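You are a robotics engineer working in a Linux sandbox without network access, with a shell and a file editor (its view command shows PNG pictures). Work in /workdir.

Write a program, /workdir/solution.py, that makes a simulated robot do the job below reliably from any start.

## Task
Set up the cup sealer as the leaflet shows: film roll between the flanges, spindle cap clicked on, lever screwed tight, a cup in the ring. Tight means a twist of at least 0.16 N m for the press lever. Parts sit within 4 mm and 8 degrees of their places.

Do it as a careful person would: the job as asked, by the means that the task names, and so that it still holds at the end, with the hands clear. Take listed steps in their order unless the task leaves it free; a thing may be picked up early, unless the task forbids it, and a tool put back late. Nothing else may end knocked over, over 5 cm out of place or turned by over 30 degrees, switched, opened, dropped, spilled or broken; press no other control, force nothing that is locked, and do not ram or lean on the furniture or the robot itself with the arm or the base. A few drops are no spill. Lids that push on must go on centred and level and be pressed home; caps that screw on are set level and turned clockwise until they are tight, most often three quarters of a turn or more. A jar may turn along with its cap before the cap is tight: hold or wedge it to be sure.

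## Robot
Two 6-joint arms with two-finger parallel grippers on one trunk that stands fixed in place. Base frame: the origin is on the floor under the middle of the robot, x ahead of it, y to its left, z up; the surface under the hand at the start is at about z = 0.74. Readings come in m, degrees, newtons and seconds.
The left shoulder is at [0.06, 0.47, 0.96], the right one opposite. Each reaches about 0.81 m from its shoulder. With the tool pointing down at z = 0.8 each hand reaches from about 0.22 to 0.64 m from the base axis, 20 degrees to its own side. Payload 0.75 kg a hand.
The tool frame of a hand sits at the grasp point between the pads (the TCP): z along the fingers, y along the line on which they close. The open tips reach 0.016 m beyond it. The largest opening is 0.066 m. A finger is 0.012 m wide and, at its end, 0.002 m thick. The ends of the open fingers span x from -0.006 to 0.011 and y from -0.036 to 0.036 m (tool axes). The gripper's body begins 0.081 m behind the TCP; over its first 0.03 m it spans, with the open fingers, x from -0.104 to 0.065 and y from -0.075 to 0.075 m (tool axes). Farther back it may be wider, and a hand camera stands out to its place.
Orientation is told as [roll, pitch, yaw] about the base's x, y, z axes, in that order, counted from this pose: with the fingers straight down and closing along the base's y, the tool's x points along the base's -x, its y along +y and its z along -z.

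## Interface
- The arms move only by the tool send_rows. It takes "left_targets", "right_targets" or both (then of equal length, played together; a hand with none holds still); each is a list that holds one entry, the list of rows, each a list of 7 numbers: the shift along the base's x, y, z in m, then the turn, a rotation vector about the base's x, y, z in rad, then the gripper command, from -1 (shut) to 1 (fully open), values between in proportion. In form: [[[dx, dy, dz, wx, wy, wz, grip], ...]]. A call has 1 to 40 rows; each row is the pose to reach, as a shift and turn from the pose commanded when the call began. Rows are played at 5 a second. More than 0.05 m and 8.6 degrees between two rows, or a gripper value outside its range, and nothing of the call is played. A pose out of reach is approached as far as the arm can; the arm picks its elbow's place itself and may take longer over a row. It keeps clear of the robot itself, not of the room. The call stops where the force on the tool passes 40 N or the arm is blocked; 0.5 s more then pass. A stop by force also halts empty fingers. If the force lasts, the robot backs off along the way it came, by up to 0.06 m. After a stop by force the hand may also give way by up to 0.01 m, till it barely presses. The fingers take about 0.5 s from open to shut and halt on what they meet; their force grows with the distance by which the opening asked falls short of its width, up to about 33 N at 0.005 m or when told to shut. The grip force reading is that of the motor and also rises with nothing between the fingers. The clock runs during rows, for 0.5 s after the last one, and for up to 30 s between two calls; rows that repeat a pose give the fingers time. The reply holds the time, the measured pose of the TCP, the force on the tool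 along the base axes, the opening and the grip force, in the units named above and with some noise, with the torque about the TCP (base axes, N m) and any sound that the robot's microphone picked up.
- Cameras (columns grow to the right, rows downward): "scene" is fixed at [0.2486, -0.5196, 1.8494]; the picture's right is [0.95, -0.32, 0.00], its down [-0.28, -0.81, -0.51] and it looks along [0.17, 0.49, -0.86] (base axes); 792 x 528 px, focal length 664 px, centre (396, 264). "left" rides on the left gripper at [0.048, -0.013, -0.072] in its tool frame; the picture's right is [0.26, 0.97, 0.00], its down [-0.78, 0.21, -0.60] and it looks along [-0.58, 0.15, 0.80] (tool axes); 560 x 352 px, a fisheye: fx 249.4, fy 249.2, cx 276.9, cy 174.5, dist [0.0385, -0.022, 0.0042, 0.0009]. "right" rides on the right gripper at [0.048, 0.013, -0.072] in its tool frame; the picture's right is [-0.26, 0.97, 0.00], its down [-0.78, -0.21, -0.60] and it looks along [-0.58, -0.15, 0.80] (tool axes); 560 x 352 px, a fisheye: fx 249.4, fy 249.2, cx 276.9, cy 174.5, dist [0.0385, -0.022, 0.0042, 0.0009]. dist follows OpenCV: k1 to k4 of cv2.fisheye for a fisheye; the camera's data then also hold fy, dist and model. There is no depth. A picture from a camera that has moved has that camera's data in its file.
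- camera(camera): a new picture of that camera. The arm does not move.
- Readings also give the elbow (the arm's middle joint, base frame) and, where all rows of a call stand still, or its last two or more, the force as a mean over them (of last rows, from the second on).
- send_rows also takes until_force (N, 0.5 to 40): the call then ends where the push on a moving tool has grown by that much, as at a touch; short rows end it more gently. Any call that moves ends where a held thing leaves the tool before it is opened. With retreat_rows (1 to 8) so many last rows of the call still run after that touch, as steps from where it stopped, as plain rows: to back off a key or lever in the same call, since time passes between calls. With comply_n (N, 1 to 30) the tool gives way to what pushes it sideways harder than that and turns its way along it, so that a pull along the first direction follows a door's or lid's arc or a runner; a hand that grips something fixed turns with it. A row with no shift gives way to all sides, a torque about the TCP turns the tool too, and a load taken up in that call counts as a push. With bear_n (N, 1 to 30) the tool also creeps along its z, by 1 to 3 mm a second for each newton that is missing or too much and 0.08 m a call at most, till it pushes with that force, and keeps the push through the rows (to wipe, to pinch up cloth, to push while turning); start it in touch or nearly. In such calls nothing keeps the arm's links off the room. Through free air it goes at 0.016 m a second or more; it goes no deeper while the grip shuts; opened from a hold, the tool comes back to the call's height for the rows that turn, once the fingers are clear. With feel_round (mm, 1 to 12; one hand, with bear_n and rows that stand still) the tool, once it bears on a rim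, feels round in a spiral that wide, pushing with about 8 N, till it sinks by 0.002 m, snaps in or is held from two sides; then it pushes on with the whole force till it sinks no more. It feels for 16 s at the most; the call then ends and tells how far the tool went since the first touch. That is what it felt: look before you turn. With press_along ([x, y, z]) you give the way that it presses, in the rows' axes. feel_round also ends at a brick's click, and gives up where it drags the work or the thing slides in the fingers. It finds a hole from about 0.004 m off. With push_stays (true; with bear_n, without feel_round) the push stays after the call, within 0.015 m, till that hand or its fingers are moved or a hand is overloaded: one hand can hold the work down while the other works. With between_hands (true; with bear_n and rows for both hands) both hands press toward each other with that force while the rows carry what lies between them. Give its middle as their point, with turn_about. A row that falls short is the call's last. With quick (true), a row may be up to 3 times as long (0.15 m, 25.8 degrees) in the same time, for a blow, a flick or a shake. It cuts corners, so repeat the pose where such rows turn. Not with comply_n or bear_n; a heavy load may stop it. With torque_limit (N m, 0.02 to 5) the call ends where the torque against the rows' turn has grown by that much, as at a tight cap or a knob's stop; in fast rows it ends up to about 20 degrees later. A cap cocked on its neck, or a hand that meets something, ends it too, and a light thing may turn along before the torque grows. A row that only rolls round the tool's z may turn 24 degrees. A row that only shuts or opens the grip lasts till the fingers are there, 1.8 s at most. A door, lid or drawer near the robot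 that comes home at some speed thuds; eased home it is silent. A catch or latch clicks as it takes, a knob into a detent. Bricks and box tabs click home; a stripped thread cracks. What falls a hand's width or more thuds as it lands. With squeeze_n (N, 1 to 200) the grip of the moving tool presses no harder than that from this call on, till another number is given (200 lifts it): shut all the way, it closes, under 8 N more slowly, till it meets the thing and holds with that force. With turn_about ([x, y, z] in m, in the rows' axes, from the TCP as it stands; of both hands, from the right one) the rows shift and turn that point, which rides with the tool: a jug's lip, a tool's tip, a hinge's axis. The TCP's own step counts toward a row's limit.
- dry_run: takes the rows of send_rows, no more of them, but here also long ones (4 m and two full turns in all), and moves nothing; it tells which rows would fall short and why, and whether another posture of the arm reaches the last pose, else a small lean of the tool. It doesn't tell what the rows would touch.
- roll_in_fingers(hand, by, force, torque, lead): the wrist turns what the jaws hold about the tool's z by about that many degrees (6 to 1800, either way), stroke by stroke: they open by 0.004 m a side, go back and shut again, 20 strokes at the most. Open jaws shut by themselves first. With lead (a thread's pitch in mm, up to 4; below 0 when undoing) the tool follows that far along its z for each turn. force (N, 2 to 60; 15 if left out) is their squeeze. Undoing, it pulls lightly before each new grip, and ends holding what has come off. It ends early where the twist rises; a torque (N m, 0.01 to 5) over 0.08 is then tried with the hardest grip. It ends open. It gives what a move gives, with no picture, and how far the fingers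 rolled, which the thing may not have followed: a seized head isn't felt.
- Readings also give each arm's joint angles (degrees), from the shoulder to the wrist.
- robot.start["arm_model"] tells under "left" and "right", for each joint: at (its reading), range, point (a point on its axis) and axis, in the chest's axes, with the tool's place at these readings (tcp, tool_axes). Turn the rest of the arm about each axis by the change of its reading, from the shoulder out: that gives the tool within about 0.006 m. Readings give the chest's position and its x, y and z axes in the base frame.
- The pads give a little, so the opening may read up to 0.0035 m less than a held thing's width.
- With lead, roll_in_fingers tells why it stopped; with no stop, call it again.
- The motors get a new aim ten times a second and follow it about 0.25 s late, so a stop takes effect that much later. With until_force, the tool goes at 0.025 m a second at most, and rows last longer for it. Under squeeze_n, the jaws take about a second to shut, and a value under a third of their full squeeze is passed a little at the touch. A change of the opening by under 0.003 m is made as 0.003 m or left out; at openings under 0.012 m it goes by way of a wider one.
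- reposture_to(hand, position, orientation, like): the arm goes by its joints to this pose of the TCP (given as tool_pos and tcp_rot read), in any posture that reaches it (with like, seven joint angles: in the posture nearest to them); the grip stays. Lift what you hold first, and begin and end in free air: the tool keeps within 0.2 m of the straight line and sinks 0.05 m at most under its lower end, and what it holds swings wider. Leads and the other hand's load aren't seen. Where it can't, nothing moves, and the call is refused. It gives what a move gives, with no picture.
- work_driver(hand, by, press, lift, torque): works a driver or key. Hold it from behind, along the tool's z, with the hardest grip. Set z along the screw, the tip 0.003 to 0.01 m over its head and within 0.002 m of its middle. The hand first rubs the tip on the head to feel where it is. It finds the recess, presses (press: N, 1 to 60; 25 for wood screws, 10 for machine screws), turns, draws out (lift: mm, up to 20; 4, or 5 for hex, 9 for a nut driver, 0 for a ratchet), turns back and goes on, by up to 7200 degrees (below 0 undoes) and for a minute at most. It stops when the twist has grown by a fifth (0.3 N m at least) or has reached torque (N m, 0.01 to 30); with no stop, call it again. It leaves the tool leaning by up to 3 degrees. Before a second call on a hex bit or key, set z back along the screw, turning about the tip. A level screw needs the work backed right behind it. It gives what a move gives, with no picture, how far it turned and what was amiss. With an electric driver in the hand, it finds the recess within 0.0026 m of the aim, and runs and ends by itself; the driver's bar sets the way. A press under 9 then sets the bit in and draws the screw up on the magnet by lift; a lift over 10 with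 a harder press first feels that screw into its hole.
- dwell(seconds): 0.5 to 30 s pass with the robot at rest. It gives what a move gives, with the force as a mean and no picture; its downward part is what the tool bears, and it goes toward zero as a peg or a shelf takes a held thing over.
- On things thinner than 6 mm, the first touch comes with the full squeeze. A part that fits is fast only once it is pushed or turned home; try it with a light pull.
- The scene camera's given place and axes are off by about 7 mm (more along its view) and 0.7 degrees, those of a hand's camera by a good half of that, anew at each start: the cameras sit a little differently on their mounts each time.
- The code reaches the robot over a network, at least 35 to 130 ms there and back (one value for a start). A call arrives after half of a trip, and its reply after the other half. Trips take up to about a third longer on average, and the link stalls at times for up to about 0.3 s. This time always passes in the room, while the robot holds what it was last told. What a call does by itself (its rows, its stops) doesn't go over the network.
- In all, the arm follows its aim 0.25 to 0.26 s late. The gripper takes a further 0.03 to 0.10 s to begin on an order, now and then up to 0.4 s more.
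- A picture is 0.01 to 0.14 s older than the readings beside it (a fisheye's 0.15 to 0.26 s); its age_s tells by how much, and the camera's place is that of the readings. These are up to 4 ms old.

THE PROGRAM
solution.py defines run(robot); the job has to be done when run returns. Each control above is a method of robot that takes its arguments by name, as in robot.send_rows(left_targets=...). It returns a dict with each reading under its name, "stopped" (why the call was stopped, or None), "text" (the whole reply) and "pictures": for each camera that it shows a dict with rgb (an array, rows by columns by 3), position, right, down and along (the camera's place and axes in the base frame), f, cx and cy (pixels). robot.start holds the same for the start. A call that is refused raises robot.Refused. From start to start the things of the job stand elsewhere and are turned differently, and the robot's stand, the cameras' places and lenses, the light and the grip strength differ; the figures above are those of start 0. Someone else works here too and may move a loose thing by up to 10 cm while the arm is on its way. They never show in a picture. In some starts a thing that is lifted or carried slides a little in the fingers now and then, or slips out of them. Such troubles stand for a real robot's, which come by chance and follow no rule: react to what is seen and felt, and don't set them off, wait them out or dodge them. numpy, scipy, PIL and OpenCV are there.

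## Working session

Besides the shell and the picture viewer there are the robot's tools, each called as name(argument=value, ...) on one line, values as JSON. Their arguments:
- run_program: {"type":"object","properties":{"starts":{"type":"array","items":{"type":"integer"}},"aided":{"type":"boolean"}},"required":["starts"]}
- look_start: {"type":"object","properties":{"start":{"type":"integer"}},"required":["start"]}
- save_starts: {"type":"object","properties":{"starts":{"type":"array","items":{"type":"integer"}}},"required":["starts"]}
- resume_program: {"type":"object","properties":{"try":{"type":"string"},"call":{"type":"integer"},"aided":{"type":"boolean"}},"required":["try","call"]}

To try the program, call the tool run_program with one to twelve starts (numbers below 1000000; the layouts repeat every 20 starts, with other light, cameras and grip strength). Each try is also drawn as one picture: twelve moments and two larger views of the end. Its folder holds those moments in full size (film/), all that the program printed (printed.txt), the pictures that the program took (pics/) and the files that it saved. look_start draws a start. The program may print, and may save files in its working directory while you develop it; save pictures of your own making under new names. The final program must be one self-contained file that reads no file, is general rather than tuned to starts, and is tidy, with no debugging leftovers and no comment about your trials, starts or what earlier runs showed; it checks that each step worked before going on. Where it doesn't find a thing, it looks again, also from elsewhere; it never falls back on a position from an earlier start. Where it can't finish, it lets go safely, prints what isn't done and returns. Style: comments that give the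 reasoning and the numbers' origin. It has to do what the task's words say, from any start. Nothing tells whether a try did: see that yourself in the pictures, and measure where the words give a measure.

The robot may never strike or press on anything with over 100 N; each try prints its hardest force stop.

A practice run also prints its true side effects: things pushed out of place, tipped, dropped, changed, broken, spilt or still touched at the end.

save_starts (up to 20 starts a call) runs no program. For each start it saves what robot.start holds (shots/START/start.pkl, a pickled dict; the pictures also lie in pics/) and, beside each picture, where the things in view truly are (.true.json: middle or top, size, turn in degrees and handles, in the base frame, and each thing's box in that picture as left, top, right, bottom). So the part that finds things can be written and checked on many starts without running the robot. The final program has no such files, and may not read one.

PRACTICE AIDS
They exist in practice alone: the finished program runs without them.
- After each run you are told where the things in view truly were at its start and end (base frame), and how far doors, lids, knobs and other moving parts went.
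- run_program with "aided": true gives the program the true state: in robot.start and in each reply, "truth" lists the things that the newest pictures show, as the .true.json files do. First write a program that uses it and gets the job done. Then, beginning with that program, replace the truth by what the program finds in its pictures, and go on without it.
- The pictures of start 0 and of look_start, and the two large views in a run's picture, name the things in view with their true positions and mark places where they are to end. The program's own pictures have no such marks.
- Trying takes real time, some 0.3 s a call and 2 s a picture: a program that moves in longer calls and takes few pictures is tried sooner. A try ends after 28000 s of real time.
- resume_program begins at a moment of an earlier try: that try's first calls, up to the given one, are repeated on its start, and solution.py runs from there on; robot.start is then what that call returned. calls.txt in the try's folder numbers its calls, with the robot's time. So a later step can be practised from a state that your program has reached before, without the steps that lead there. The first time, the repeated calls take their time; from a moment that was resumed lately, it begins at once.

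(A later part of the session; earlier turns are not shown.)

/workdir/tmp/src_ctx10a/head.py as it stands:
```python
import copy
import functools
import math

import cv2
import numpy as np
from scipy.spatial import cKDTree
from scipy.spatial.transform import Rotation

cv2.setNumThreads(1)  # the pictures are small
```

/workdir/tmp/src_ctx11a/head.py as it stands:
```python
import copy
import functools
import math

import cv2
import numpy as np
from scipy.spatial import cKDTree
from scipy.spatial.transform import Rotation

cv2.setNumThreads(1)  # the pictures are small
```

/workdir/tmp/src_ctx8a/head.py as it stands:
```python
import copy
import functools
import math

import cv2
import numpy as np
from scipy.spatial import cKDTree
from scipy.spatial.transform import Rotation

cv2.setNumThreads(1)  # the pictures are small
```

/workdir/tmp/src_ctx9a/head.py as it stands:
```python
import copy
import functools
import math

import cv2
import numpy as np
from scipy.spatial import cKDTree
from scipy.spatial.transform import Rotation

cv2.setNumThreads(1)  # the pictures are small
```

```bash
cd /workdir && ls && wc -l src/*.py && cat build.sh
```

```text
__pycache__
ba0.py
build.sh
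chk.py
data.py
dev.py
finger_fit.py
fm.py
kin.py
lg.sh
modelfit.py
mont.py
off.py
partfit.py
pics
plantest.py
prof.py
runs
sealer_fit.py
sealer_fit2.py
shots
sm.sh
solution.py
src
start0
t.py
t2.py
t3.py
tmp
why.py
   103 src/a_geom.py
   161 src/b_shape.py
    86 src/base0.py
   274 src/c_view.py
    82 src/d_arm.py
   155 src/dbg.py
    28 src/drops.py
   146 src/e_models.py
    23 src/exp1.py
    62 src/exp2.py
    33 src/exp3.py
    31 src/exp4.py
    62 src/exp5.py
    42 src/exp6.py
    46 src/exp7.py
    20 src/exp8.py
    13 src/exp9.py
   111 src/f_room.py
    80 src/g_calibration.py
   321 src/h_hand.py
    11 src/head.py
    40 src/i_scene.py
   217 src/j_parts.py
   131 src/k_kit.py
   231 src/l_plan.py
   216 src/m_bench.py
   475 src/n_job.py
     9 src/try1.py
  3209 total
#!/bin/bash
# build.sh [extra files]: solution.py = modules + extras
cd /workdir; cat src/head.py src/[a-z]_*.py "$@" > solution.py; python3 -m py_compile solution.py
```

```bash
cd /workdir && cat src/n_job.py
```

```text
# ---------------------------------------------------------------- picking, placing and fastening

NEAR_ENOUGH = 2.5 * MM  # of the 4 mm that the task allows; the pictures measure to about 1.5 mm
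TIGHT = 0.16  # N m
ATTEMPTS = 8  # for each part


class Job(Bench):
    """The steps that bring a part from the table into its seat."""

    # -- picking

    def take(self, hand, part, grips, in_part, views):
        """Grip a part that has just been seen in these views."""
        back = shift((0, 0, -STAND_OFF))
        hand.grip = grips.opening
        hand.missed.append(part.pose @ in_part)  # until it has worked
        self.use(hand).travel(hand.posture(part.pose @ in_part @ back))
        views = views + [hand.look()]
        tool = self.close_fit(hand, part, views) @ in_part
        hand.line(tool @ shift((0, 0, -0.025)))
        hand.settle(tool @ shift((0, 0, -0.025)), along=tool[:3, 2], tolerance=1.5 * MM, tries=2)
        tool = self.close_fit(hand, part, views + [hand.look()]) @ in_part  # it may have been moved meanwhile
        hand.line(tool, 0.03)
        hand.settle(tool, tolerance=1.5 * MM, tries=2)
        hand.shut(grips)
        if not hand.at_width():
            raise Trouble("the fingers closed to %.0f mm on the %s" % (hand.opening / MM, part.name))
        hand.missed.pop()
        hand.held, hand.other.held, part.in_hand = part, None, inv(in_part)
        part.in_hand[[0, 2], 3] += apply(inv(hand.tool), tool[:3, 3])[[0, 2]]

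    def let_go(self, hand):
        """Open the fingers if they are shut on something, and draw them back."""
        if hand.grip == 0 and hand.opening > 0.7 * MM:
            hand.set_grip(0.0)  # what is still pressed would spring away
            hand.set_grip(min(hand.opening + 0.013, OPEN), 4)
        hand.held = None
        hand.line(hand.tool @ shift((0, 0, -STAND_OFF)), 0.05)

    def check_hold(self, hand, views):
        """Find how the held part sits in the fingers. The pictures are true to the sealer, so what the hand's own
        readings err by is taken up here too."""
        part, tool, carried = hand.held, hand.tool, []
        if not hand.holds():
            raise Trouble("the %s has slipped out of the fingers" % part.name)
        for view in views:
            # The hand may have moved since a picture was taken; the picture moves with it.
            move = tool @ inv(self.calibration.tool(hand.side, view.read[hand.side]))
            carried.append(copy.copy(view))
            carried[-1].pose = move @ view.pose
            carried[-1].blockers = {name: (shape, move @ T) for name, (shape, T) in view.blockers.items()}
        # Flat pads leave it free to slide along them and to turn about the line on which they close.
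        fits = [track(carried, part.shape, tool, np.diag([1.5 * DEG, 3 * DEG * slip, 1.5 * DEG, 2.5 * MM * slip, 1.2 * MM, 2.5 * MM * slip]),
                      part.in_hand, (part.name,)) for slip in (1, 2, 4)]
        fit = fits[np.argmax([fit.agreement - doubt for fit, doubt in zip(fits, (0, 0.04, 0.07))])]
        if fit.agreement < 0.45 or fit.support < 15:
            return False
        part.in_hand = inv(tool) @ fit.pose
        hand.announce()
        return True

    def watch(self, hand, target):
        """Have the idle hand look at the held part from two sides, and then make way."""
        views = [hand.look()]
        for _ in range(2):
            views += self.side_view(hand.other, hand.held, [unit(target - v.pose[:3, 3]) for v in views[1:]], target)
        self.use(hand)
        if not self.check_hold(hand, views):
            raise Trouble("the %s is not in the fingers as it was" % hand.held.name)

    def pick(self, part, seat):
        rating, hand, grips, in_part = choose_grip(self.hands, part, seat)
        if rating > HOPELESS:
            views = self.side_view(self.use(hand), part, [(part.pose @ in_part @ hand.mount)[:3, 2]]) or [hand.look()]
            self.close_fit(hand, part, views)
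            rating, hand, grips, in_part = choose_grip([hand], part, seat)
        if rating < HOPELESS:
            raise Trouble("neither hand can get hold of the %s" % part.name)
        self.take(hand, part, grips, in_part, views)
        part.origin = part.pose
        hand.friction.doubt(0.2 * DEG)
        hand.line(shift(EZ * LIFT) @ hand.tool, 0.04)
        self.check_hold(hand, [hand.look()])
        return hand

    def hand_over(self, giver, seat):
        part, taker = giver.held, giver.other
        rating, tool, grips, in_part = choose_handover(giver, seat)
        if rating < HOPELESS:
            raise Trouble("held like this, the %s can't be handed over" % part.name)
        self.use(giver).travel(giver.posture(tool))
        views = self.side_view(taker, part, [(part.pose @ in_part @ taker.mount)[:3, 2]])
        self.check_hold(giver, [giver.look()] + views)
        self.take(taker, part, grips, in_part, views)
        self.let_go(giver)
        self.check_hold(taker, [taker.look()])
        return taker

    # -- placing

    def put(self, hand, seat):
        """Put the held part in the mouth of a seat; gives the guide along which it goes on."""
        part = hand.held
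        for passes in range(4):
            ratings = rate_placing(hand, part, seat, spun(part, inv(part.in_hand)[None]), hand.grips)[..., 0]
            variant, k = best_index(ratings)
            if ratings[variant, k] > TIGHTEST:
                break
            if passes == 3:
                raise Trouble("held like this, the %s can't be put in" % part.name)
            hand = self.hand_over(hand, seat)
        guide = Guide(hand, seat, spun(part, np.eye(4)[None])[k, 0], variant)
        self.use(hand).travel(hand.posture(shift(self.calibration.sealer()[:3, :3] @ seat.aside) @ guide.tool(seat.mouth + RUN_UP)))
        for attempt in range(3):
            self.watch(hand, apply(part.pose, seat.nose))
            if seat.aside.any():
                hand.line(guide.tool(seat.mouth + RUN_UP), 0.04)
            hand.line(guide.tool(seat.mouth + 0.006), 0.03)
            hand.settle(guide.tool(seat.mouth + 0.006), guide.nose, along=guide.way, tries=4)
            if seat.railed:
                return guide.tuck(0.0)
            if guide.enter() and (not seat.turn or guide.catch_thread()):
                return guide
            hand.line(guide.tool(seat.mouth + RUN_UP), 0.03)
        raise Trouble("the %s doesn't go in" % part.name)

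    def set_down(self, hand, seat):
        guide = self.put(hand, seat)
        guide.slide(0.0, 1.0)
        self.let_go(guide.hand)
        self.record(guide.part, guide.part.pose, True)

    def free_places(self, part, near):
        """For each way in which a part can lie on the bare table, the poses near a given one at which it has room."""
        for lie in part.falls + part.lies * (part.rest is None):
            poses = [on_table(*(apply(near, part.centre)[:2] + (x, y)), yaw) @ lie
                     for x, y, yaw in grid((-0.04, 0, 0.04, 0.08), (-0.04, 0, 0.04), part.spins(lie, 30))]
            points = part.shape.balls[:, :3]
            yield [T for T in poses if min(self.room.distance(apply(T, points) + rise * EZ, (part.name, "furniture"), -1).min()
                                           for rise in (0.008, 0.02)) > 0.015]

    def table_seat(self, places):
        """A seat made of (pose on the table, worth)."""
        places = [(inv(self.calibration.sealer()) @ T, worth) for T, worth in places]
        return Seat(places[0][0], -EZ, 0, others=places[1:])

    def turn_round(self, part):
        """Set a part down again, turned so that a grip serves for putting it in, if one grip can bring that about."""
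        trial, places = copy.copy(part), []
        for poses in self.free_places(part, part.pose):
            found = []
            for trial.pose in poses:
                rating = min(1.0, choose_grip(self.hands, trial, part.entry)[0])
                found.append((trial.pose, rating - 2 * norm((trial.middle - part.middle)[:2])))
            places += sorted((place for place in found if place[1] > 0), key=lambda place: -place[1])[:12]
        seat = self.table_seat(places) if places else None
        if seat and choose_grip(self.hands, part, seat)[0] > ASTRAY:
            self.set_down(self.pick(part, seat), seat)

    def bring(self, part):
        """Take a part from the table and leave it in its seat, or safely on the way into it."""
        hand = self.holder(part)
        if hand is None:
            if choose_grip(self.hands, part, part.entry)[0] < (ASTRAY if part.is_round else 0.3):
                self.turn_round(part)
            hand = self.pick(part, part.entry)
        guide = self.put(hand, part.entry)
        if part.fastening != "thread":
            if part.entry is not part.seat:
                guide = Guide(guide.hand, part.seat, np.eye(4))
            guide.slide(guide.furthest())
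        if not self.on_its_way(part):
            raise Trouble("the %s sticks before it is safe to let go" % part.name)
        self.let_go(guide.hand)

    # -- bringing it home

    def miss(self, part):
        """How far a part is short of its seat, how far aside of the way into it, and by what angle it is tilted."""
        sealer = self.calibration.sealer()
        place, way = sealer @ part.seat.place, sealer[:3, :3] @ part.seat.way
        miss = apply(place, part.centre) - part.middle
        tilt = math.acos(min(1.0, abs(place[:3, 2] @ part.pose[:3, 2]))) if part.is_round else apart(place, part.pose)[1]
        return miss @ way, norm(miss - way * (miss @ way)), tilt

    def on_its_way(self, part):
        """Whether a part is so far into its seat that it stays there when let go."""
        short, aside, tilt = self.miss(part)
        limit = max(part.seat.safe + 0.006, 0 if self.holder(part) else part.seat.mouth - 0.006)
        return -0.012 < short < limit and aside < 0.012 and tilt < 15 * DEG

    def measure(self, hand, part, doubt=1.0):
        """Fit a part that is on its way in the hand's present picture and one from aside; gives these views."""
        views = [hand.look()]
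        for _ in range(3):
            views += self.side_view(hand, part, [unit(part.middle - view.pose[:3, 3]) for view in views])
            fit = part.fit(views, part.pose, *np.array([3 * MM, 3 * DEG, 3 * MM, 3 * DEG]) * doubt)
            if fit.believable:
                self.record(part, fit.pose)
                return views
            doubt = 2.5
        raise Trouble("the %s isn't seen where it was put" % part.name)

    def poke(self, part, short, views):
        """Push a part on with a fingertip."""
        poke = max((Poke(hand, part, short) for hand in self.hands), key=lambda poke: poke.merit)
        if poke.merit < -1:
            raise Trouble("neither hand can push the %s further" % part.name)
        hand, planned = self.use(poke.hand), part.pose
        hand.set_grip(part.spread)
        before, back = shift(-Poke.GAP * poke.way), shift((0, 0, -STAND_OFF))
        hand.travel(hand.posture(before @ poke.path[0] @ back))
        change = shift(apply(self.close_fit(hand, part, views + [hand.look()]), part.centre) - apply(planned, part.centre))
        path = [change @ T for T in poke.path]
        for tool in (between(before @ path[0], before @ path[0] @ back, 0.5), before @ path[0]):
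            hand.line(tool, 0.03)
            hand.settle(tool, tolerance=1.5 * MM, tries=2)
        hand.trace([before @ path[0]] + [between(a, b, share) for a, b in zip([before @ path[0]] + path, path) for share in (0.5, 1)], poke.way)
        if poke.end == 0:
            press_home(hand, part, path[-1], poke.way, (14, 18, 22, 26, 30, 34))
        self.record(part, shift((short - poke.end) * poke.way) @ part.pose)
        hand.set_grip(part.spread)
        hand.trace([before @ T for T in path[::-1]])
        hand.line(before @ path[0] @ back, 0.04)
        return hand

    def slide_on(self, part, short, views):
        """Take a part further by a new grip."""
        rating, end, hand, grips, in_part = choose_slide(self.hands, part, short)
        if rating < -1:
            raise Trouble("neither hand can take the %s further" % part.name)
        self.take(hand, part, grips, in_part, views)
        guide = Guide(hand, part.seat, spin_of(part, inv(self.calibration.sealer() @ part.seat.place) @ part.pose))
        (guide.tuck(guide.short) if part.entry.railed else guide).slide(end)
        self.let_go(hand)
        return hand

    def screw(self, part, short, views):
        """Turn the lever in by strokes from the side, as no hand reaches it from above.

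        Once it is home the pads slip on its handle at 0.2 to 0.4 N m, which is tight and strips nothing. The twist is what
        the motors give at the end of a stroke beyond what they give for the same stroke with open fingers."""
        angle, hand, in_part = choose_stroke(self.hands, part)
        grips = part.grips[0]
        self.take(hand, part, grips, in_part, views)
        start, centre = hand.tool, part.middle
        hand.held = None  # the boss bears it

        def stroke(opening, end):
            hand.set_grip(opening)
            if opening == 0 and abs(hand.opening - grips.width) > 0.004:
                raise Trouble("the fingers have missed the %s" % part.name)
            hand.swing(start, centre, (0, end), np.zeros(3), ease=False)
            torque = hand.torque(centre)
            hand.set_grip(grips.width + 0.013, 2)
            hand.swing(start, centre, (end, 0))
            return torque

        try:
            idle, twists, end = np.mean([stroke(grips.width + 0.013, angle) for _ in range(4)]), [], angle
            turns = short / (1.5 * MM)  # that is its pitch; three more turns allow for slip and for the doubt in `short`
            while turns > -3 and not part.fastened:
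                twists.append(stroke(0.0, end) - idle)
                turns -= end / (2 * math.pi)
                tight = [twist > TIGHT + 0.05 for twist in twists[-8:]]  # a reading scatters by 0.03 N m
                part.fastened = sum(tight) >= 3
                # Slipping pads catch on the handle's ribs only every 20 degrees or so, so the last strokes
                # end at different places until one of these is hit.
                if not tight[-1] and (turns < 0 or max(twists[-3:]) > 0.6 * TIGHT):
                    end = angle - min(4 * DEG, 0.1 * angle) * (len(twists) % 6)
        finally:
            self.let_go(hand)
        self.record(part, self.calibration.sealer() @ part.seat.short_by(0))
        return hand

    def finish(self, part):
        """Bring home a part that is on its way, until the pictures show it there."""
        hand = next((hand for hand in self.hands if not hand.parked()), self.nearest(part))
        for _ in range(6):
            views = self.measure(hand, part)
            short, aside, tilt = self.miss(part)
            part.fastened |= part.fastening == "click" and any(one.clicked for one in self.hands)
            if not self.on_its_way(part):
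                raise Trouble("the %s has not stayed in its place" % part.name)
            # With one side on a rail, the pan is 4 mm up and tilted by 5 degrees; a push would take it over the stop.
            askew = aside > 3.3 * MM and tilt > 3 * DEG or short < -3.5 * MM
            crooked = askew if part.entry.railed else tilt > 8 * DEG  # once in, the round parts have no room to stray aside
            if short < NEAR_ENOUGH and not crooked and (part.fastened or not part.fastening):
                return
            step = self.screw if part.fastening == "thread" else self.poke if len(part.buttons) and not crooked else self.slide_on
            part.fastened &= part.fastening != "thread"
            hand = step(part, max(short, MM), views)
        raise Trouble("the %s doesn't come home" % part.name)

    # -- after a trouble

    def free_hands(self, put_back):
        """Let go of what is lost or safe. A part that is still carried is drawn clear and, if so told, put back."""
        for hand in self.hands:
            part = hand.held
            if not hand.holds():
                hand.held = None
                if self.room.gaps(hand.side, hand.q, hand.balls())[0] < 0.015:
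                    self.let_go(hand)
            elif self.on_its_way(part) or part.origin is None or apart(part.origin, part.pose)[0] < 0.01:
                self.let_go(hand)
            else:
                short, aside, _ = self.miss(part)
                if aside < 0.015 and short < part.seat.mouth + RUN_UP:
                    way = self.calibration.sealer()[:3, :3] @ part.seat.way
                    hand.line(shift(way * (short - part.seat.mouth - RUN_UP)) @ hand.tool, 0.03)
                if put_back:
                    others = [(T, 0.3) for poses in self.free_places(part, part.origin) for T in poses]
                    self.set_down(hand, self.table_seat([(part.origin, 2.0)] + others))

    def locate(self, part):
        """Find a part again that no hand holds, beginning where it was last."""
        ways = [self.find_anywhere, self.find_in_seat, self.find_on_sealer]
        if part.pose is not None:
            short, aside, _ = self.miss(part)
            in_seat = aside < 0.035 and short < part.seat.mouth + RUN_UP + 0.01
            over_sealer = (np.abs(apply(inv(self.calibration.sealer()), part.middle)[:2]) < (0.18, 0.1)).all()
            first = [self.find_in_seat] * bool(in_seat) + [self.find_on_sealer] * bool(over_sealer) + [self.find_near]
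            ways = first + [way for way in ways if way not in first]
            if not in_seat:
                self.room.things.pop(part.name, None)
        if not any(way(part) for way in ways):
            raise Trouble("the %s can't be found" % part.name)
        if part.flat and part.origin is not None:
            self.tell_way_up(part)

    def install(self, part):
        for hand in self.hands:
            hand.clicked = False
        for attempt in range(ATTEMPTS):
            self.whim = min(0.3 * attempt, 0.6)
            try:
                if attempt:
                    self.free_hands(put_back=attempt % 3 == 0)
                if (attempt or part.pose is None) and not self.holder(part):
                    self.locate(part)
                if not self.on_its_way(part):
                    self.bring(part)
                return self.finish(part)
            except Trouble as trouble:
                print("%s: %s" % (part.name, trouble))
        raise Trouble("giving up on the %s" % part.name)

    def clear_away(self):
        """Leave nothing in the fingers and both hands well clear."""
        for _ in range(3):
            try:
                self.free_hands(put_back=True)
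                for hand in self.hands:
                    self.use(hand)
                return
            except Trouble as trouble:
                print("clearing away: %s" % trouble)


def press_home(hand, part, tool, way, forces):
    """Press a part that has arrived lightly or, if it clicks, with one force after the other until that is heard."""
    if part.fastening != "click":
        return hand.trace([shift(2 * MM * way) @ tool] * 4, 2.5 * way)
    for force in forces:
        if hand.clicked or (hand.tool[:3, 3] - tool[:3, 3]) @ way > 0.005:  # beyond its seat, the fingers are slipping
            break
        hand.press(tool, way, force)


class Guide:
    """The line along which a held part goes into its seat, as tool poses."""

    def __init__(self, hand, seat, spin, variant=0):
        self.hand, self.part, self.seat, self.spin, self.variant = hand, hand.held, seat, spin, variant

    def tool(self, short):
        return self.hand.calibration.sealer() @ self.seat.short_by(short, self.variant) @ self.spin @ inv(self.part.in_hand)

    @property
    def way(self):
        return self.hand.calibration.sealer()[:3, :3] @ self.seat.way

    @property
    def nose(self):
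        return apply(self.part.in_hand, self.seat.nose)

    @property
    def short(self):
        return (apply(self.tool(0), self.nose) - apply(self.hand.tool, self.nose)) @ self.way

    def enter(self):
        """Go into the mouth. The arm is soft, so a miss only presses lightly; then the part is wiggled in."""
        hand, mouth = self.hand, self.seat.mouth
        depth = min(mouth, 0.01)
        hand.line(self.tool(mouth - depth), 0.015, push=np.zeros(3))
        for radius in (2 * MM, 4 * MM, 6 * MM, None):
            if mouth == 0 or self.short < mouth - 0.55 * depth:
                return True
            if radius:
                hand.wiggle(self.tool(mouth - 0.6 * depth), self.nose, self.way, radius, 2.0)
        return False

    def tuck(self, short):
        """Lower a part between rails that leave it only 1.5 mm a side: one side goes down well inside its rail and is
        pushed against it, and then the other side follows."""
        hand, level = self.hand, self.tool(short)
        origin, across = (level @ self.part.in_hand)[:3, 3], (level @ self.part.in_hand)[:3, 1]
        across = across * (-1 if self.part.pose[2, 1] > 0 else 1)  # toward the side that is lower already

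        def at(aside, roll):
            return shift(aside * across + 0.05 * math.sin(roll) * EZ) @ turned(level, roll * np.cross(EZ, across), origin)

        hand.line(at(-4 * MM, 7 * DEG), 0.02)
        hand.settle(at(-4 * MM, 7 * DEG), apply(inv(level), origin), tries=2)
        hand.line(at(3.5 * MM, 7 * DEG), 0.01, at(-4 * MM, 7 * DEG), across)
        hand.line(at(3.5 * MM, 0), 0.015, at(3.5 * MM, 7 * DEG), across)
        return self

    def furthest(self):
        """How near to its seat the hand can bring the part in comfort."""
        safe = min(self.seat.safe, self.short)
        for end in np.arange(0, safe, 0.006):
            places = np.array([self.tool(d) for d in np.linspace(safe, end, 4)]) @ self.part.in_hand
            if rate_moving(self.hand, self.part, places, inv(self.part.in_hand)[None], self.hand.grips.width)[0] > 0.5:
                return end
        return max(safe, 0.0)

    def unwedged(self, short):
        """The tool pose, shifted within the seat's play. The arm is some 25 times as stiff along its reach as across it,
        so a part that sticks is pressed to one side ever harder and wedges. On the other side, sticking frees it."""
        T = self.tool(short)
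        J = jacobian(self.hand.side, self.hand.posture(T), apply(T, self.nose))[3:]
        force = np.linalg.solve(J / STIFFNESS @ J.T, self.way)
        aside = force / (force @ self.way) - self.way
        return shift(-self.seat.play * aside / max(1.0, norm(aside))) @ T

    def slide(self, end, force=3.0):
        """Go on to `end` short of the seat; right into the seat it is pressed with some force."""
        hand, clicks = self.hand, self.seat is self.part.seat and self.part.fastening == "click"
        for attempt in range(3):
            try:
                if attempt:
                    hand.wiggle(self.unwedged(max(end, self.short - 0.005)), self.nose, self.way, 2 * MM, attempt * force)
                hand.line(self.unwedged(end), 0.03 / (1 + attempt), self.unwedged(self.short), self.way * (force if end == 0 else 0.5))
            except Stopped:
                if attempt or not hand.holds():
                    raise
            if self.short < end + (6 if clicks else 3) * MM:
                break
        if clicks and self.short < 6 * MM:
            press_home(hand, self.part, self.tool(0), self.way, (9, 13, 17))  # the pads slip at about 20 N

    def catch_thread(self):
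        """Give a screw its first turn, and try with a light pull whether its thread has caught."""
        hand, start, centre, angle = self.hand, self.tool(self.short), self.part.middle, self.seat.turn * DEG
        hand.swing(start, centre, (0, angle), 2.0 * self.way)
        pressed = hand.tool
        hand.line(shift(-0.006 * self.way) @ pressed, 0.015, pressed, -0.5 * self.way)
        return (pressed[:3, 3] - hand.tool[:3, 3]) @ self.way < 0.003


def run(robot):
    job = Job(robot)
    left = list(job.parts)
    try:
        job.survey()
        while left:
            job.install(left[0])
            print("done: %s" % left.pop(0).name)
    except Trouble as trouble:
        print("%s; not done: %s" % (trouble, ", ".join(part.name for part in left)))
    job.clear_away()
```

```bash
cd /workdir && cat src/h_hand.py
```

```text
# ---------------------------------------------------------------- moving a hand

OPEN, FULL_SQUEEZE = 0.066, 200
STIFFNESS = np.array([135, 50, 230, 40, 60, 20])  # N m per rad: the motors' torque against how far they lag
PARK = {side: inverse(side, pose(DOWN, (0.28, SHOULDER[side][1], 1.15))) for side in SENSE}


class Stopped(Trouble):
    """The robot ended a move by itself."""


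class Friction:
    """How far each joint's command must lead for the joint to move: a sag, plus a dead band in the way it goes.

    Per joint, a Kalman filter learns (sag, sag per N m of gravity, dead band) from where each move ends."""

    def __init__(self):
        self.x = np.array([[0, 0, 0, 0, 0, 0], [0, -0.13, -0.1, -0.25, -0.13, -0.04],
                           [0.16, 0.9, 0.42, 0.15, 0.28, 0.2]]).T * DEG
        doubt = np.array([[0.1, 0.3, 0.2, 0.15, 0.15, 0.15], [0.001, 0.04, 0.05, 0.2, 0.2, 0.2],
                          [0.05, 0.15, 0.1, 0.06, 0.08, 0.08]]).T * DEG
        self.P, self.bounds = doubt[:, :, None] ** 2 * np.eye(3), (self.x - 6 * doubt, self.x + 6 * doubt)

    def lead(self, moment, way):
        return self.x[:, 0] + self.x[:, 1] * moment + self.x[:, 2] * way

    def doubt(self, angles):
        self.P[:, 0, 0] += np.square(angles)

    def learn(self, moment, way, lead):
        miss = lead - self.lead(moment, way)
        for j in np.flatnonzero(np.abs(way) > 0.99):
            h = np.array([1, moment[j], way[j]])
            # Friction differs by about 0.1 degrees from move to move; a miss far beyond that is more likely a touch.
            total = h @ self.P[j] @ h + (0.1 * DEG) ** 2
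            total *= max(1.0, abs(miss[j]) / (3 * math.sqrt(total)))
            gain = self.P[j] @ h / total
            self.x[j] += gain * miss[j]
            self.P[j] -= np.outer(gain, gain) * total
        self.x = np.clip(self.x, *self.bounds)


class Hand:
    """One arm. Poses are the true ones of the fingers; postures are true joint angles unless named as read."""

    def __init__(self, robot, side, room, calibration):
        self.robot, self.side, self.room, self.calibration = robot, side, room, calibration
        self.friction = Friction()
        self.grip, self.squeeze = OPEN, FULL_SQUEEZE  # the opening asked for, and the limit on its force
        self.held = self.grips = None  # the part in the fingers, and the family of the grip last taken
        self.command = None  # the pose last commanded, to which rows are relative
        self.adrift = False  # a stop leaves that pose known only roughly
        self.missed = []  # the tool poses of grips that have failed
        self.other, self.clicked = None, False
        self.note(robot.start)
        self.mount, self.wood = fit_mount(side, View(robot.start["pictures"][side]), self.opening), None

    # -- readings

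    def call(self, control, **arguments):
        try:
            reply = getattr(self.robot, control)(**arguments)
        except self.robot.Refused as refusal:
            raise Trouble("the robot refused a move: %s" % refusal) from None
        self.other.note(reply)
        self.note(reply)
        self.clicked |= any(sound in str(reply.get("heard")) for sound in ("snap", "click"))

    def note(self, reply):
        side = self.side
        self.reply = reply
        self.opening = reply[side + "_opening"]
        self.force = np.array(reply[side + "_ft_force"], float)
        turn = Rotation.from_euler("xyz", reply[side + "_tcp_rot"], degrees=True).as_matrix() @ DOWN
        self.read = np.radians(reply[side + "_joint angles"])[[0, 1, 3, 4, 5, 6]]
        self._sharpen(pose(turn, reply[side + "_tool_pos"]), 0.05 * DEG, 0.035 * DEG)
        self.announce()

    def announce(self):
        """Tell the room where this arm and its load are."""
        tool, (shoulder, _, elbow, wrist, _, _), _ = chain(self.side, self.q)
        own = {self.side + " hand": (hand_shape(self.opening), tool),
               self.side + " forearm": (LIMB, frame(wrist - elbow, EY, elbow)),
               self.side + " upper arm": (LIMB, frame(elbow - shoulder, EY, shoulder))}
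        if self.held is not None:
            self.held.pose = self.tool @ self.held.in_hand
            own[self.held.name] = (self.held.shape, self.held.pose)
        self.room.things.update(own)
        self.room.own[self.side] = tuple(own)

    def _sharpen(self, T, turn_doubt, joint_doubt):
        """Joint angles come rounded to 0.1 degrees, or 1 mm at the hand; a read pose gives them more finely."""
        F = forward(self.side, self.read)
        weights = 1 / np.array([turn_doubt] * 3 + [0.1 * MM] * 3)
        J = jacobian(self.side, self.read, F[:3, 3]) * weights[:, None]
        miss = np.r_[rot_vector(T[:3, :3] @ F[:3, :3].T), T[:3, 3] - F[:3, 3]] * weights
        self.read = self.read + np.linalg.solve(J.T @ J + np.eye(6) / joint_doubt ** 2, J.T @ miss)

    @property
    def q(self):
        return self.read + self.calibration.errors(self.side, self.read)

    @property
    def tool(self):
        return self.calibration.tool(self.side, self.read)

    def parked(self):
        return effort(self.q - PARK[self.side]) < 0.08

    def at_width(self):
        """Whether the fingers stand at the width that they should meet; the pads give by up to 3.5 mm."""
        width = self.grips.width
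        return max(width - 0.0045, 0.2 * width) < self.opening < width + 0.004

    def holds(self):
        return self.held is not None and self.at_width()

    def posture(self, T):
        return inverse(self.side, T @ inv(self.calibration.hand(self.side)))

    def balls(self):
        if self.held is None:
            return hand_balls(self.side, max(self.opening, self.grip))
        own = self.held.shape.balls
        return np.r_[hand_balls(self.side, self.opening), np.c_[apply(self.held.in_hand, own[:, :3]), own[:, 3]]]

    def look(self):
        """A picture that knows what is in its way, and has its true pose from the sealer in it."""
        view = View(self.robot.camera(camera=self.side)["pictures"][self.side])
        self._sharpen(view.given @ inv(MOUNT[self.side]), 0.02 * DEG, 0.1 * DEG)
        view.usable &= ~finger_mask(view, self.mount, self.opening)
        view.blockers = {name: thing for name, thing in self.room.things.items() if not name.startswith(self.side)}
        view.wood, view.read = self.wood, {hand.side: hand.read for hand in (self, self.other)}
        self.calibration.learn(self.side, self.read, self.mount, view)
        view.blockers["sealer"] = self.room.things["sealer"] = (SEALER, self.calibration.sealer())
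        return view

    # -- motion

    def reposture(self, q):
        """Go by the robot's own joint move, which also makes the commanded pose known."""
        T = forward(self.side, q)
        angles = Rotation.from_matrix(T[:3, :3] @ DOWN).as_euler("xyz", degrees=True)
        self.call("reposture_to", hand=self.side, position=T[:3, 3].tolist(), orientation=angles.tolist(),
                  like=np.insert(np.degrees(q), 2, 0).tolist())
        self.command = T

    def send(self, commands, **options):
        """Play commanded postures as rows, with more rows put in where a step is near the limit of 0.05 m or 8.6 degrees."""
        poses, last = [], self.command
        for T in forward_many(self.side, np.array(commands))[0]:
            distance, angle = apart(last, T)
            count = int(max(distance / 0.047, angle / (8 * DEG))) + 1
            poses += [between(last, T, (k + 1) / count) for k in range(count)]
            last = T
        for first in range(0, len(poses), 40):
            batch = poses[first:first + 40]
            rows = [[*(T[:3, 3] - self.command[:3, 3]).tolist(), *rot_vector(T[:3, :3] @ self.command[:3, :3].T).tolist(),
                     min(1.0, self.grip / OPEN * 2 - 1)] for T in batch]
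            self.call("send_rows", **{self.side + "_targets": [rows]}, **options)
            self.command = batch[-1]
            if self.reply["stopped"]:
                # The robot now holds the arm where it is, so its command lies above it by the sag.
                self.command, self.adrift = forward(self.side, self.aim(self.read)), True
                self.friction.doubt(0.3 * DEG)
                raise Stopped("the %s arm was stopped: %s" % (self.side, self.reply["stopped"]))

    def strain(self, q, push=(0, 0, 0)):
        """How far the joints give under the held part's weight and under a push with the tool."""
        tool = forward(self.side, q)
        torque = jacobian(self.side, q, tool[:3, 3])[3:].T @ push
        if self.held is not None:
            torque += jacobian(self.side, q, apply(tool @ self.held.in_hand, self.held.centre))[5] * self.held.weight
        return np.clip(torque / STIFFNESS, -0.1, 0.1)  # a longer lead gives no more torque, and reads as being blocked

    def aim(self, q, way=0.0, push=(0, 0, 0)):
        """The command that takes the joints, going this way, to a read posture."""
        return q + self.friction.lead(moments(self.side, q), way) + self.strain(q, push)

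    def follow(self, path, push=None, ease=True):
        """Follow postures, one a row, leading each joint by its friction; with ease the lead is then taken back.

        A push, even one of zero, says that the hand may touch something; it builds up over the first rows."""
        path = np.array(path) - [self.calibration.errors(self.side, q) for q in path]
        # Under 0.01 degrees a row, a joint's creep inside its dead band keeps up with less than the full lead.
        ways = np.clip(np.diff(np.r_[[self.read if push is None else path[0]], path], axis=0) / (0.01 * DEG), -1, 1)
        forces = np.zeros((len(path), 3)) + (0 if push is None else push)
        commands = [self.aim(path[k], ways[k], forces[k] * min(1.0, (k + 1) / 4)) for k in range(len(path))]
        self.friction.doubt(0.02 * DEG + 0.15 * DEG * min(1.0, effort(path[-1] - self.read) / 0.3))
        self.send(commands + [self.aim(path[-1], way, forces[-1]) for way in (ways[-1], ways[-1], 0)] * ease)
        if push is None:
            self.friction.learn(moments(self.side, path[-1]), ways[-1], commands[-1] - self.strain(path[-1]) - self.read)
            # Friction doesn't explain so wide a miss; the robot may have cut the command short to keep clear of itself.
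            self.adrift |= effort(path[-1] - self.read) > 0.015

    def travel(self, goal, haste=1.0, narrow=True):
        """Go to a posture by a path that keeps clear of everything known; the narrower the path, the slower."""
        if self.adrift:
            self.adrift = False
            self.reposture(self.aim(self.read))
            self.friction.doubt(0.3 * DEG)
        for margin, speed in ((0.025, 0.16), (0.02, 0.13), (0.014, 0.08), (0.008, 0.04))[:4 if narrow else 1]:
            corners = self.room.route(self.side, self.q, goal, self.balls(), margin)
            if corners is not None:
                break
        else:
            raise NoPath("no free path for the %s arm" % self.side)
        try:
            self.follow([a + (b - a) * share for a, b in zip(corners, corners[1:])
                         for share in eased(max(effort(b - a), 0.35 * np.abs(b - a).max()) / (speed * haste))])
        except Stopped:
            # Stretched out, the arm stops for its own friction; anywhere else it has met something or lost its load.
            if self.read[2] > WELL_BENT + 10 * DEG or haste < 0.3 or (self.held is not None and not self.holds()):
                raise
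            self.travel(goal, haste / 2)

    def park(self):
        """Go and wait over the hand's own side of the table. At the start both hands are above all that stands on it."""
        if self.command is None:
            self.reposture(PARK[self.side])
        elif not self.parked():
            self.travel(PARK[self.side])

    def trace(self, poses, push=None, ease=True):
        path = self.posture(np.array(poses))
        if slack(path).min() < -6 * DEG:
            raise Trouble("a straight move of the %s hand leaves its reach" % self.side)
        self.follow(path, push, ease)

    def line(self, T, speed=0.06, start=None, push=None):
        """Go to a pose in a straight line, from where the hand is or from start."""
        start = self.tool if start is None else start
        distance, angle = apart(start, T)
        shares = eased(max(distance, 0.15 * angle) / speed)
        self.trace([between(start, T, share) for share in (shares if push is None else np.r_[0, shares])], push)

    def wiggle(self, T, point, way, radius, force):
        """Press a point of the tool frame along a way while it circles about where pose T has it and rocks about the way."""
        side = frame(way, np.roll(way, 1))[:3, :3]
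        angles = np.arange(33) * 2 * math.pi / 10
        sizes = radius * np.minimum(1, np.minimum(angles, angles[::-1]) / 3)
        self.trace([shift(size * side @ (math.cos(a), math.sin(a), 0)) @ turned(T, way * 4 * size * math.sin(0.62 * a), apply(T, point))
                    for a, size in zip(angles, sizes)], force * way)

    def press(self, T, way, force):
        """Press hard at a pose. The push circles a little about its way, as a steady one jams what it presses askew."""
        angles, sizes = np.arange(15) * math.pi / 3, np.r_[np.full(13, 0.18), 0.09, 0]
        pushes = np.c_[sizes * np.cos(angles), sizes * np.sin(angles), np.ones(15)] @ frame(way, np.roll(way, 1))[:3, :3].T
        self.trace([T] * 15, force * pushes, ease=False)

    def settle(self, T, point=(0, 0, 0), tolerance=1.0 * MM, along=None, tries=6):
        """Bring a point of the tool frame to where pose T has it, by the readings; errors along a given axis count little.

        A joint lands about 0.1 degrees off its aim, so the last millimetre is left to as few joints as will do."""
        goal = apply(T, point)
        weights = np.eye(6) * ([0.03] * 3 + [1] * 3)  # a degree weighs like half a millimetre
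        if along is not None:
            weights[3:, 3:] -= 0.8 * np.outer(along, along)
        for attempt in range(tries + 1):
            tool, q = self.tool, self.q
            miss = weights @ np.r_[rot_vector(T[:3, :3] @ tool[:3, :3].T), goal - apply(tool, point)]
            if attempt and norm(miss) > 0.01:
                raise Trouble("something holds the %s hand back" % self.side)
            if norm(miss) < tolerance or attempt == tries:
                return
            J = weights @ jacobian(self.side, q, apply(tool, point))
            options = []
            for use in grid(*[(False, True)] * 6)[1:]:
                step = np.zeros(6)
                step[use] = np.linalg.solve(J[:, use].T @ J[:, use] + 1e-5 * np.eye(use.sum()), J[:, use].T @ miss)
                options.append((norm(miss - J @ step) ** 2 + np.square(J[:, use] * 0.09 * DEG).sum(), step))
            step = min(options, key=lambda option: option[0])[1]
            self.follow([q + step * share for share in eased(effort(step) / 0.03)])

    def set_grip(self, opening, rows=3):
        """Move the fingers only, with the arm's command in the middle of its dead bands, so that it pushes nowhere."""
        self.grip = opening
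        self.send([self.aim(self.read)] * rows)

    def shut(self, grips):
        """Close the fingers for a grip of this family; a gentle one takes longer."""
        options = {"squeeze_n": grips.squeeze} if grips.squeeze != self.squeeze else {}
        self.grip, self.grips, self.squeeze = 0.0, grips, grips.squeeze
        self.send([self.aim(self.read)] * (6 if grips.squeeze == FULL_SQUEEZE else 15), **options)

    def swing(self, T, centre, angles, push=None, ease=True):
        """Turn pose T about an upright line, clockwise from the first of two angles to the second."""
        first, last = angles
        shares = np.r_[0, eased(abs(last - first) / (40 * DEG))]
        self.trace([turned(T, -EZ * (first + (last - first) * share), centre) for share in shares], push, ease)

    def torque(self, centre):
        """What the motors give, joints' friction and all, to turn the hand clockwise about an upright line."""
        poses = np.array([turned(self.tool, -EZ * a, centre) for a in (-0.01, 0.01)])
        rates = np.diff(self.posture(poses), axis=0)[0] / 0.02
        wrench = np.r_[self.reply[self.side + "_wrist_torque"], self.force]
        return -wrench @ jacobian(self.side, self.read, forward(self.side, self.read)[:3, 3]) @ rates


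def eased(seconds):
    """The shares of a move, one for each row of 0.2 s, starting and ending gently."""
    count = max(1, math.ceil(seconds / 0.2))
    speeds = np.minimum(np.minimum(np.arange(count + min(count - 1, 2)), np.arange(count + min(count - 1, 2))[::-1]) + 1, 3)
    return np.cumsum(speeds) / speeds.sum()


def viewpoints(hand, target, ways, distances, costs=0.0):
    """Postures from which the hand's camera looks at a point, which then shows just beyond the open fingertips.

    The best come first: by the cost given for each way, by how near they look from and by how far the arm must go."""
    rolls = twists(np.outer(np.arange(0, 360, 15) * DEG, (0, 0, 1, 0, 0, 0)))
    centring = pose(rot(swing(unit((0, -0.15, 1)), EZ))) @ inv(hand.mount)
    eyes = np.array([[frame(way, np.array([0.3, 1, 0.1]), target - unit(way) * d) for d in distances] for way in ways])
    Q = hand.posture(eyes[:, :, None] @ rolls @ centring)
    costs = (np.reshape(costs, (-1, 1, 1)) + 2 * np.array(distances)[:, None] + 0.5 * effort(Q - hand.q) + 0.1 * np.abs(Q[..., 3])
             + 3 * np.maximum(WELL_BENT - Q[..., 2], 0))
    reached = slack(Q) > 3 * DEG
    Q = Q[reached][np.argsort(costs[reached])[:600]]
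    return Q[hand.room.gaps(hand.side, Q, hand_balls(hand.side, OPEN)) > 0.03] if len(Q) else Q
```

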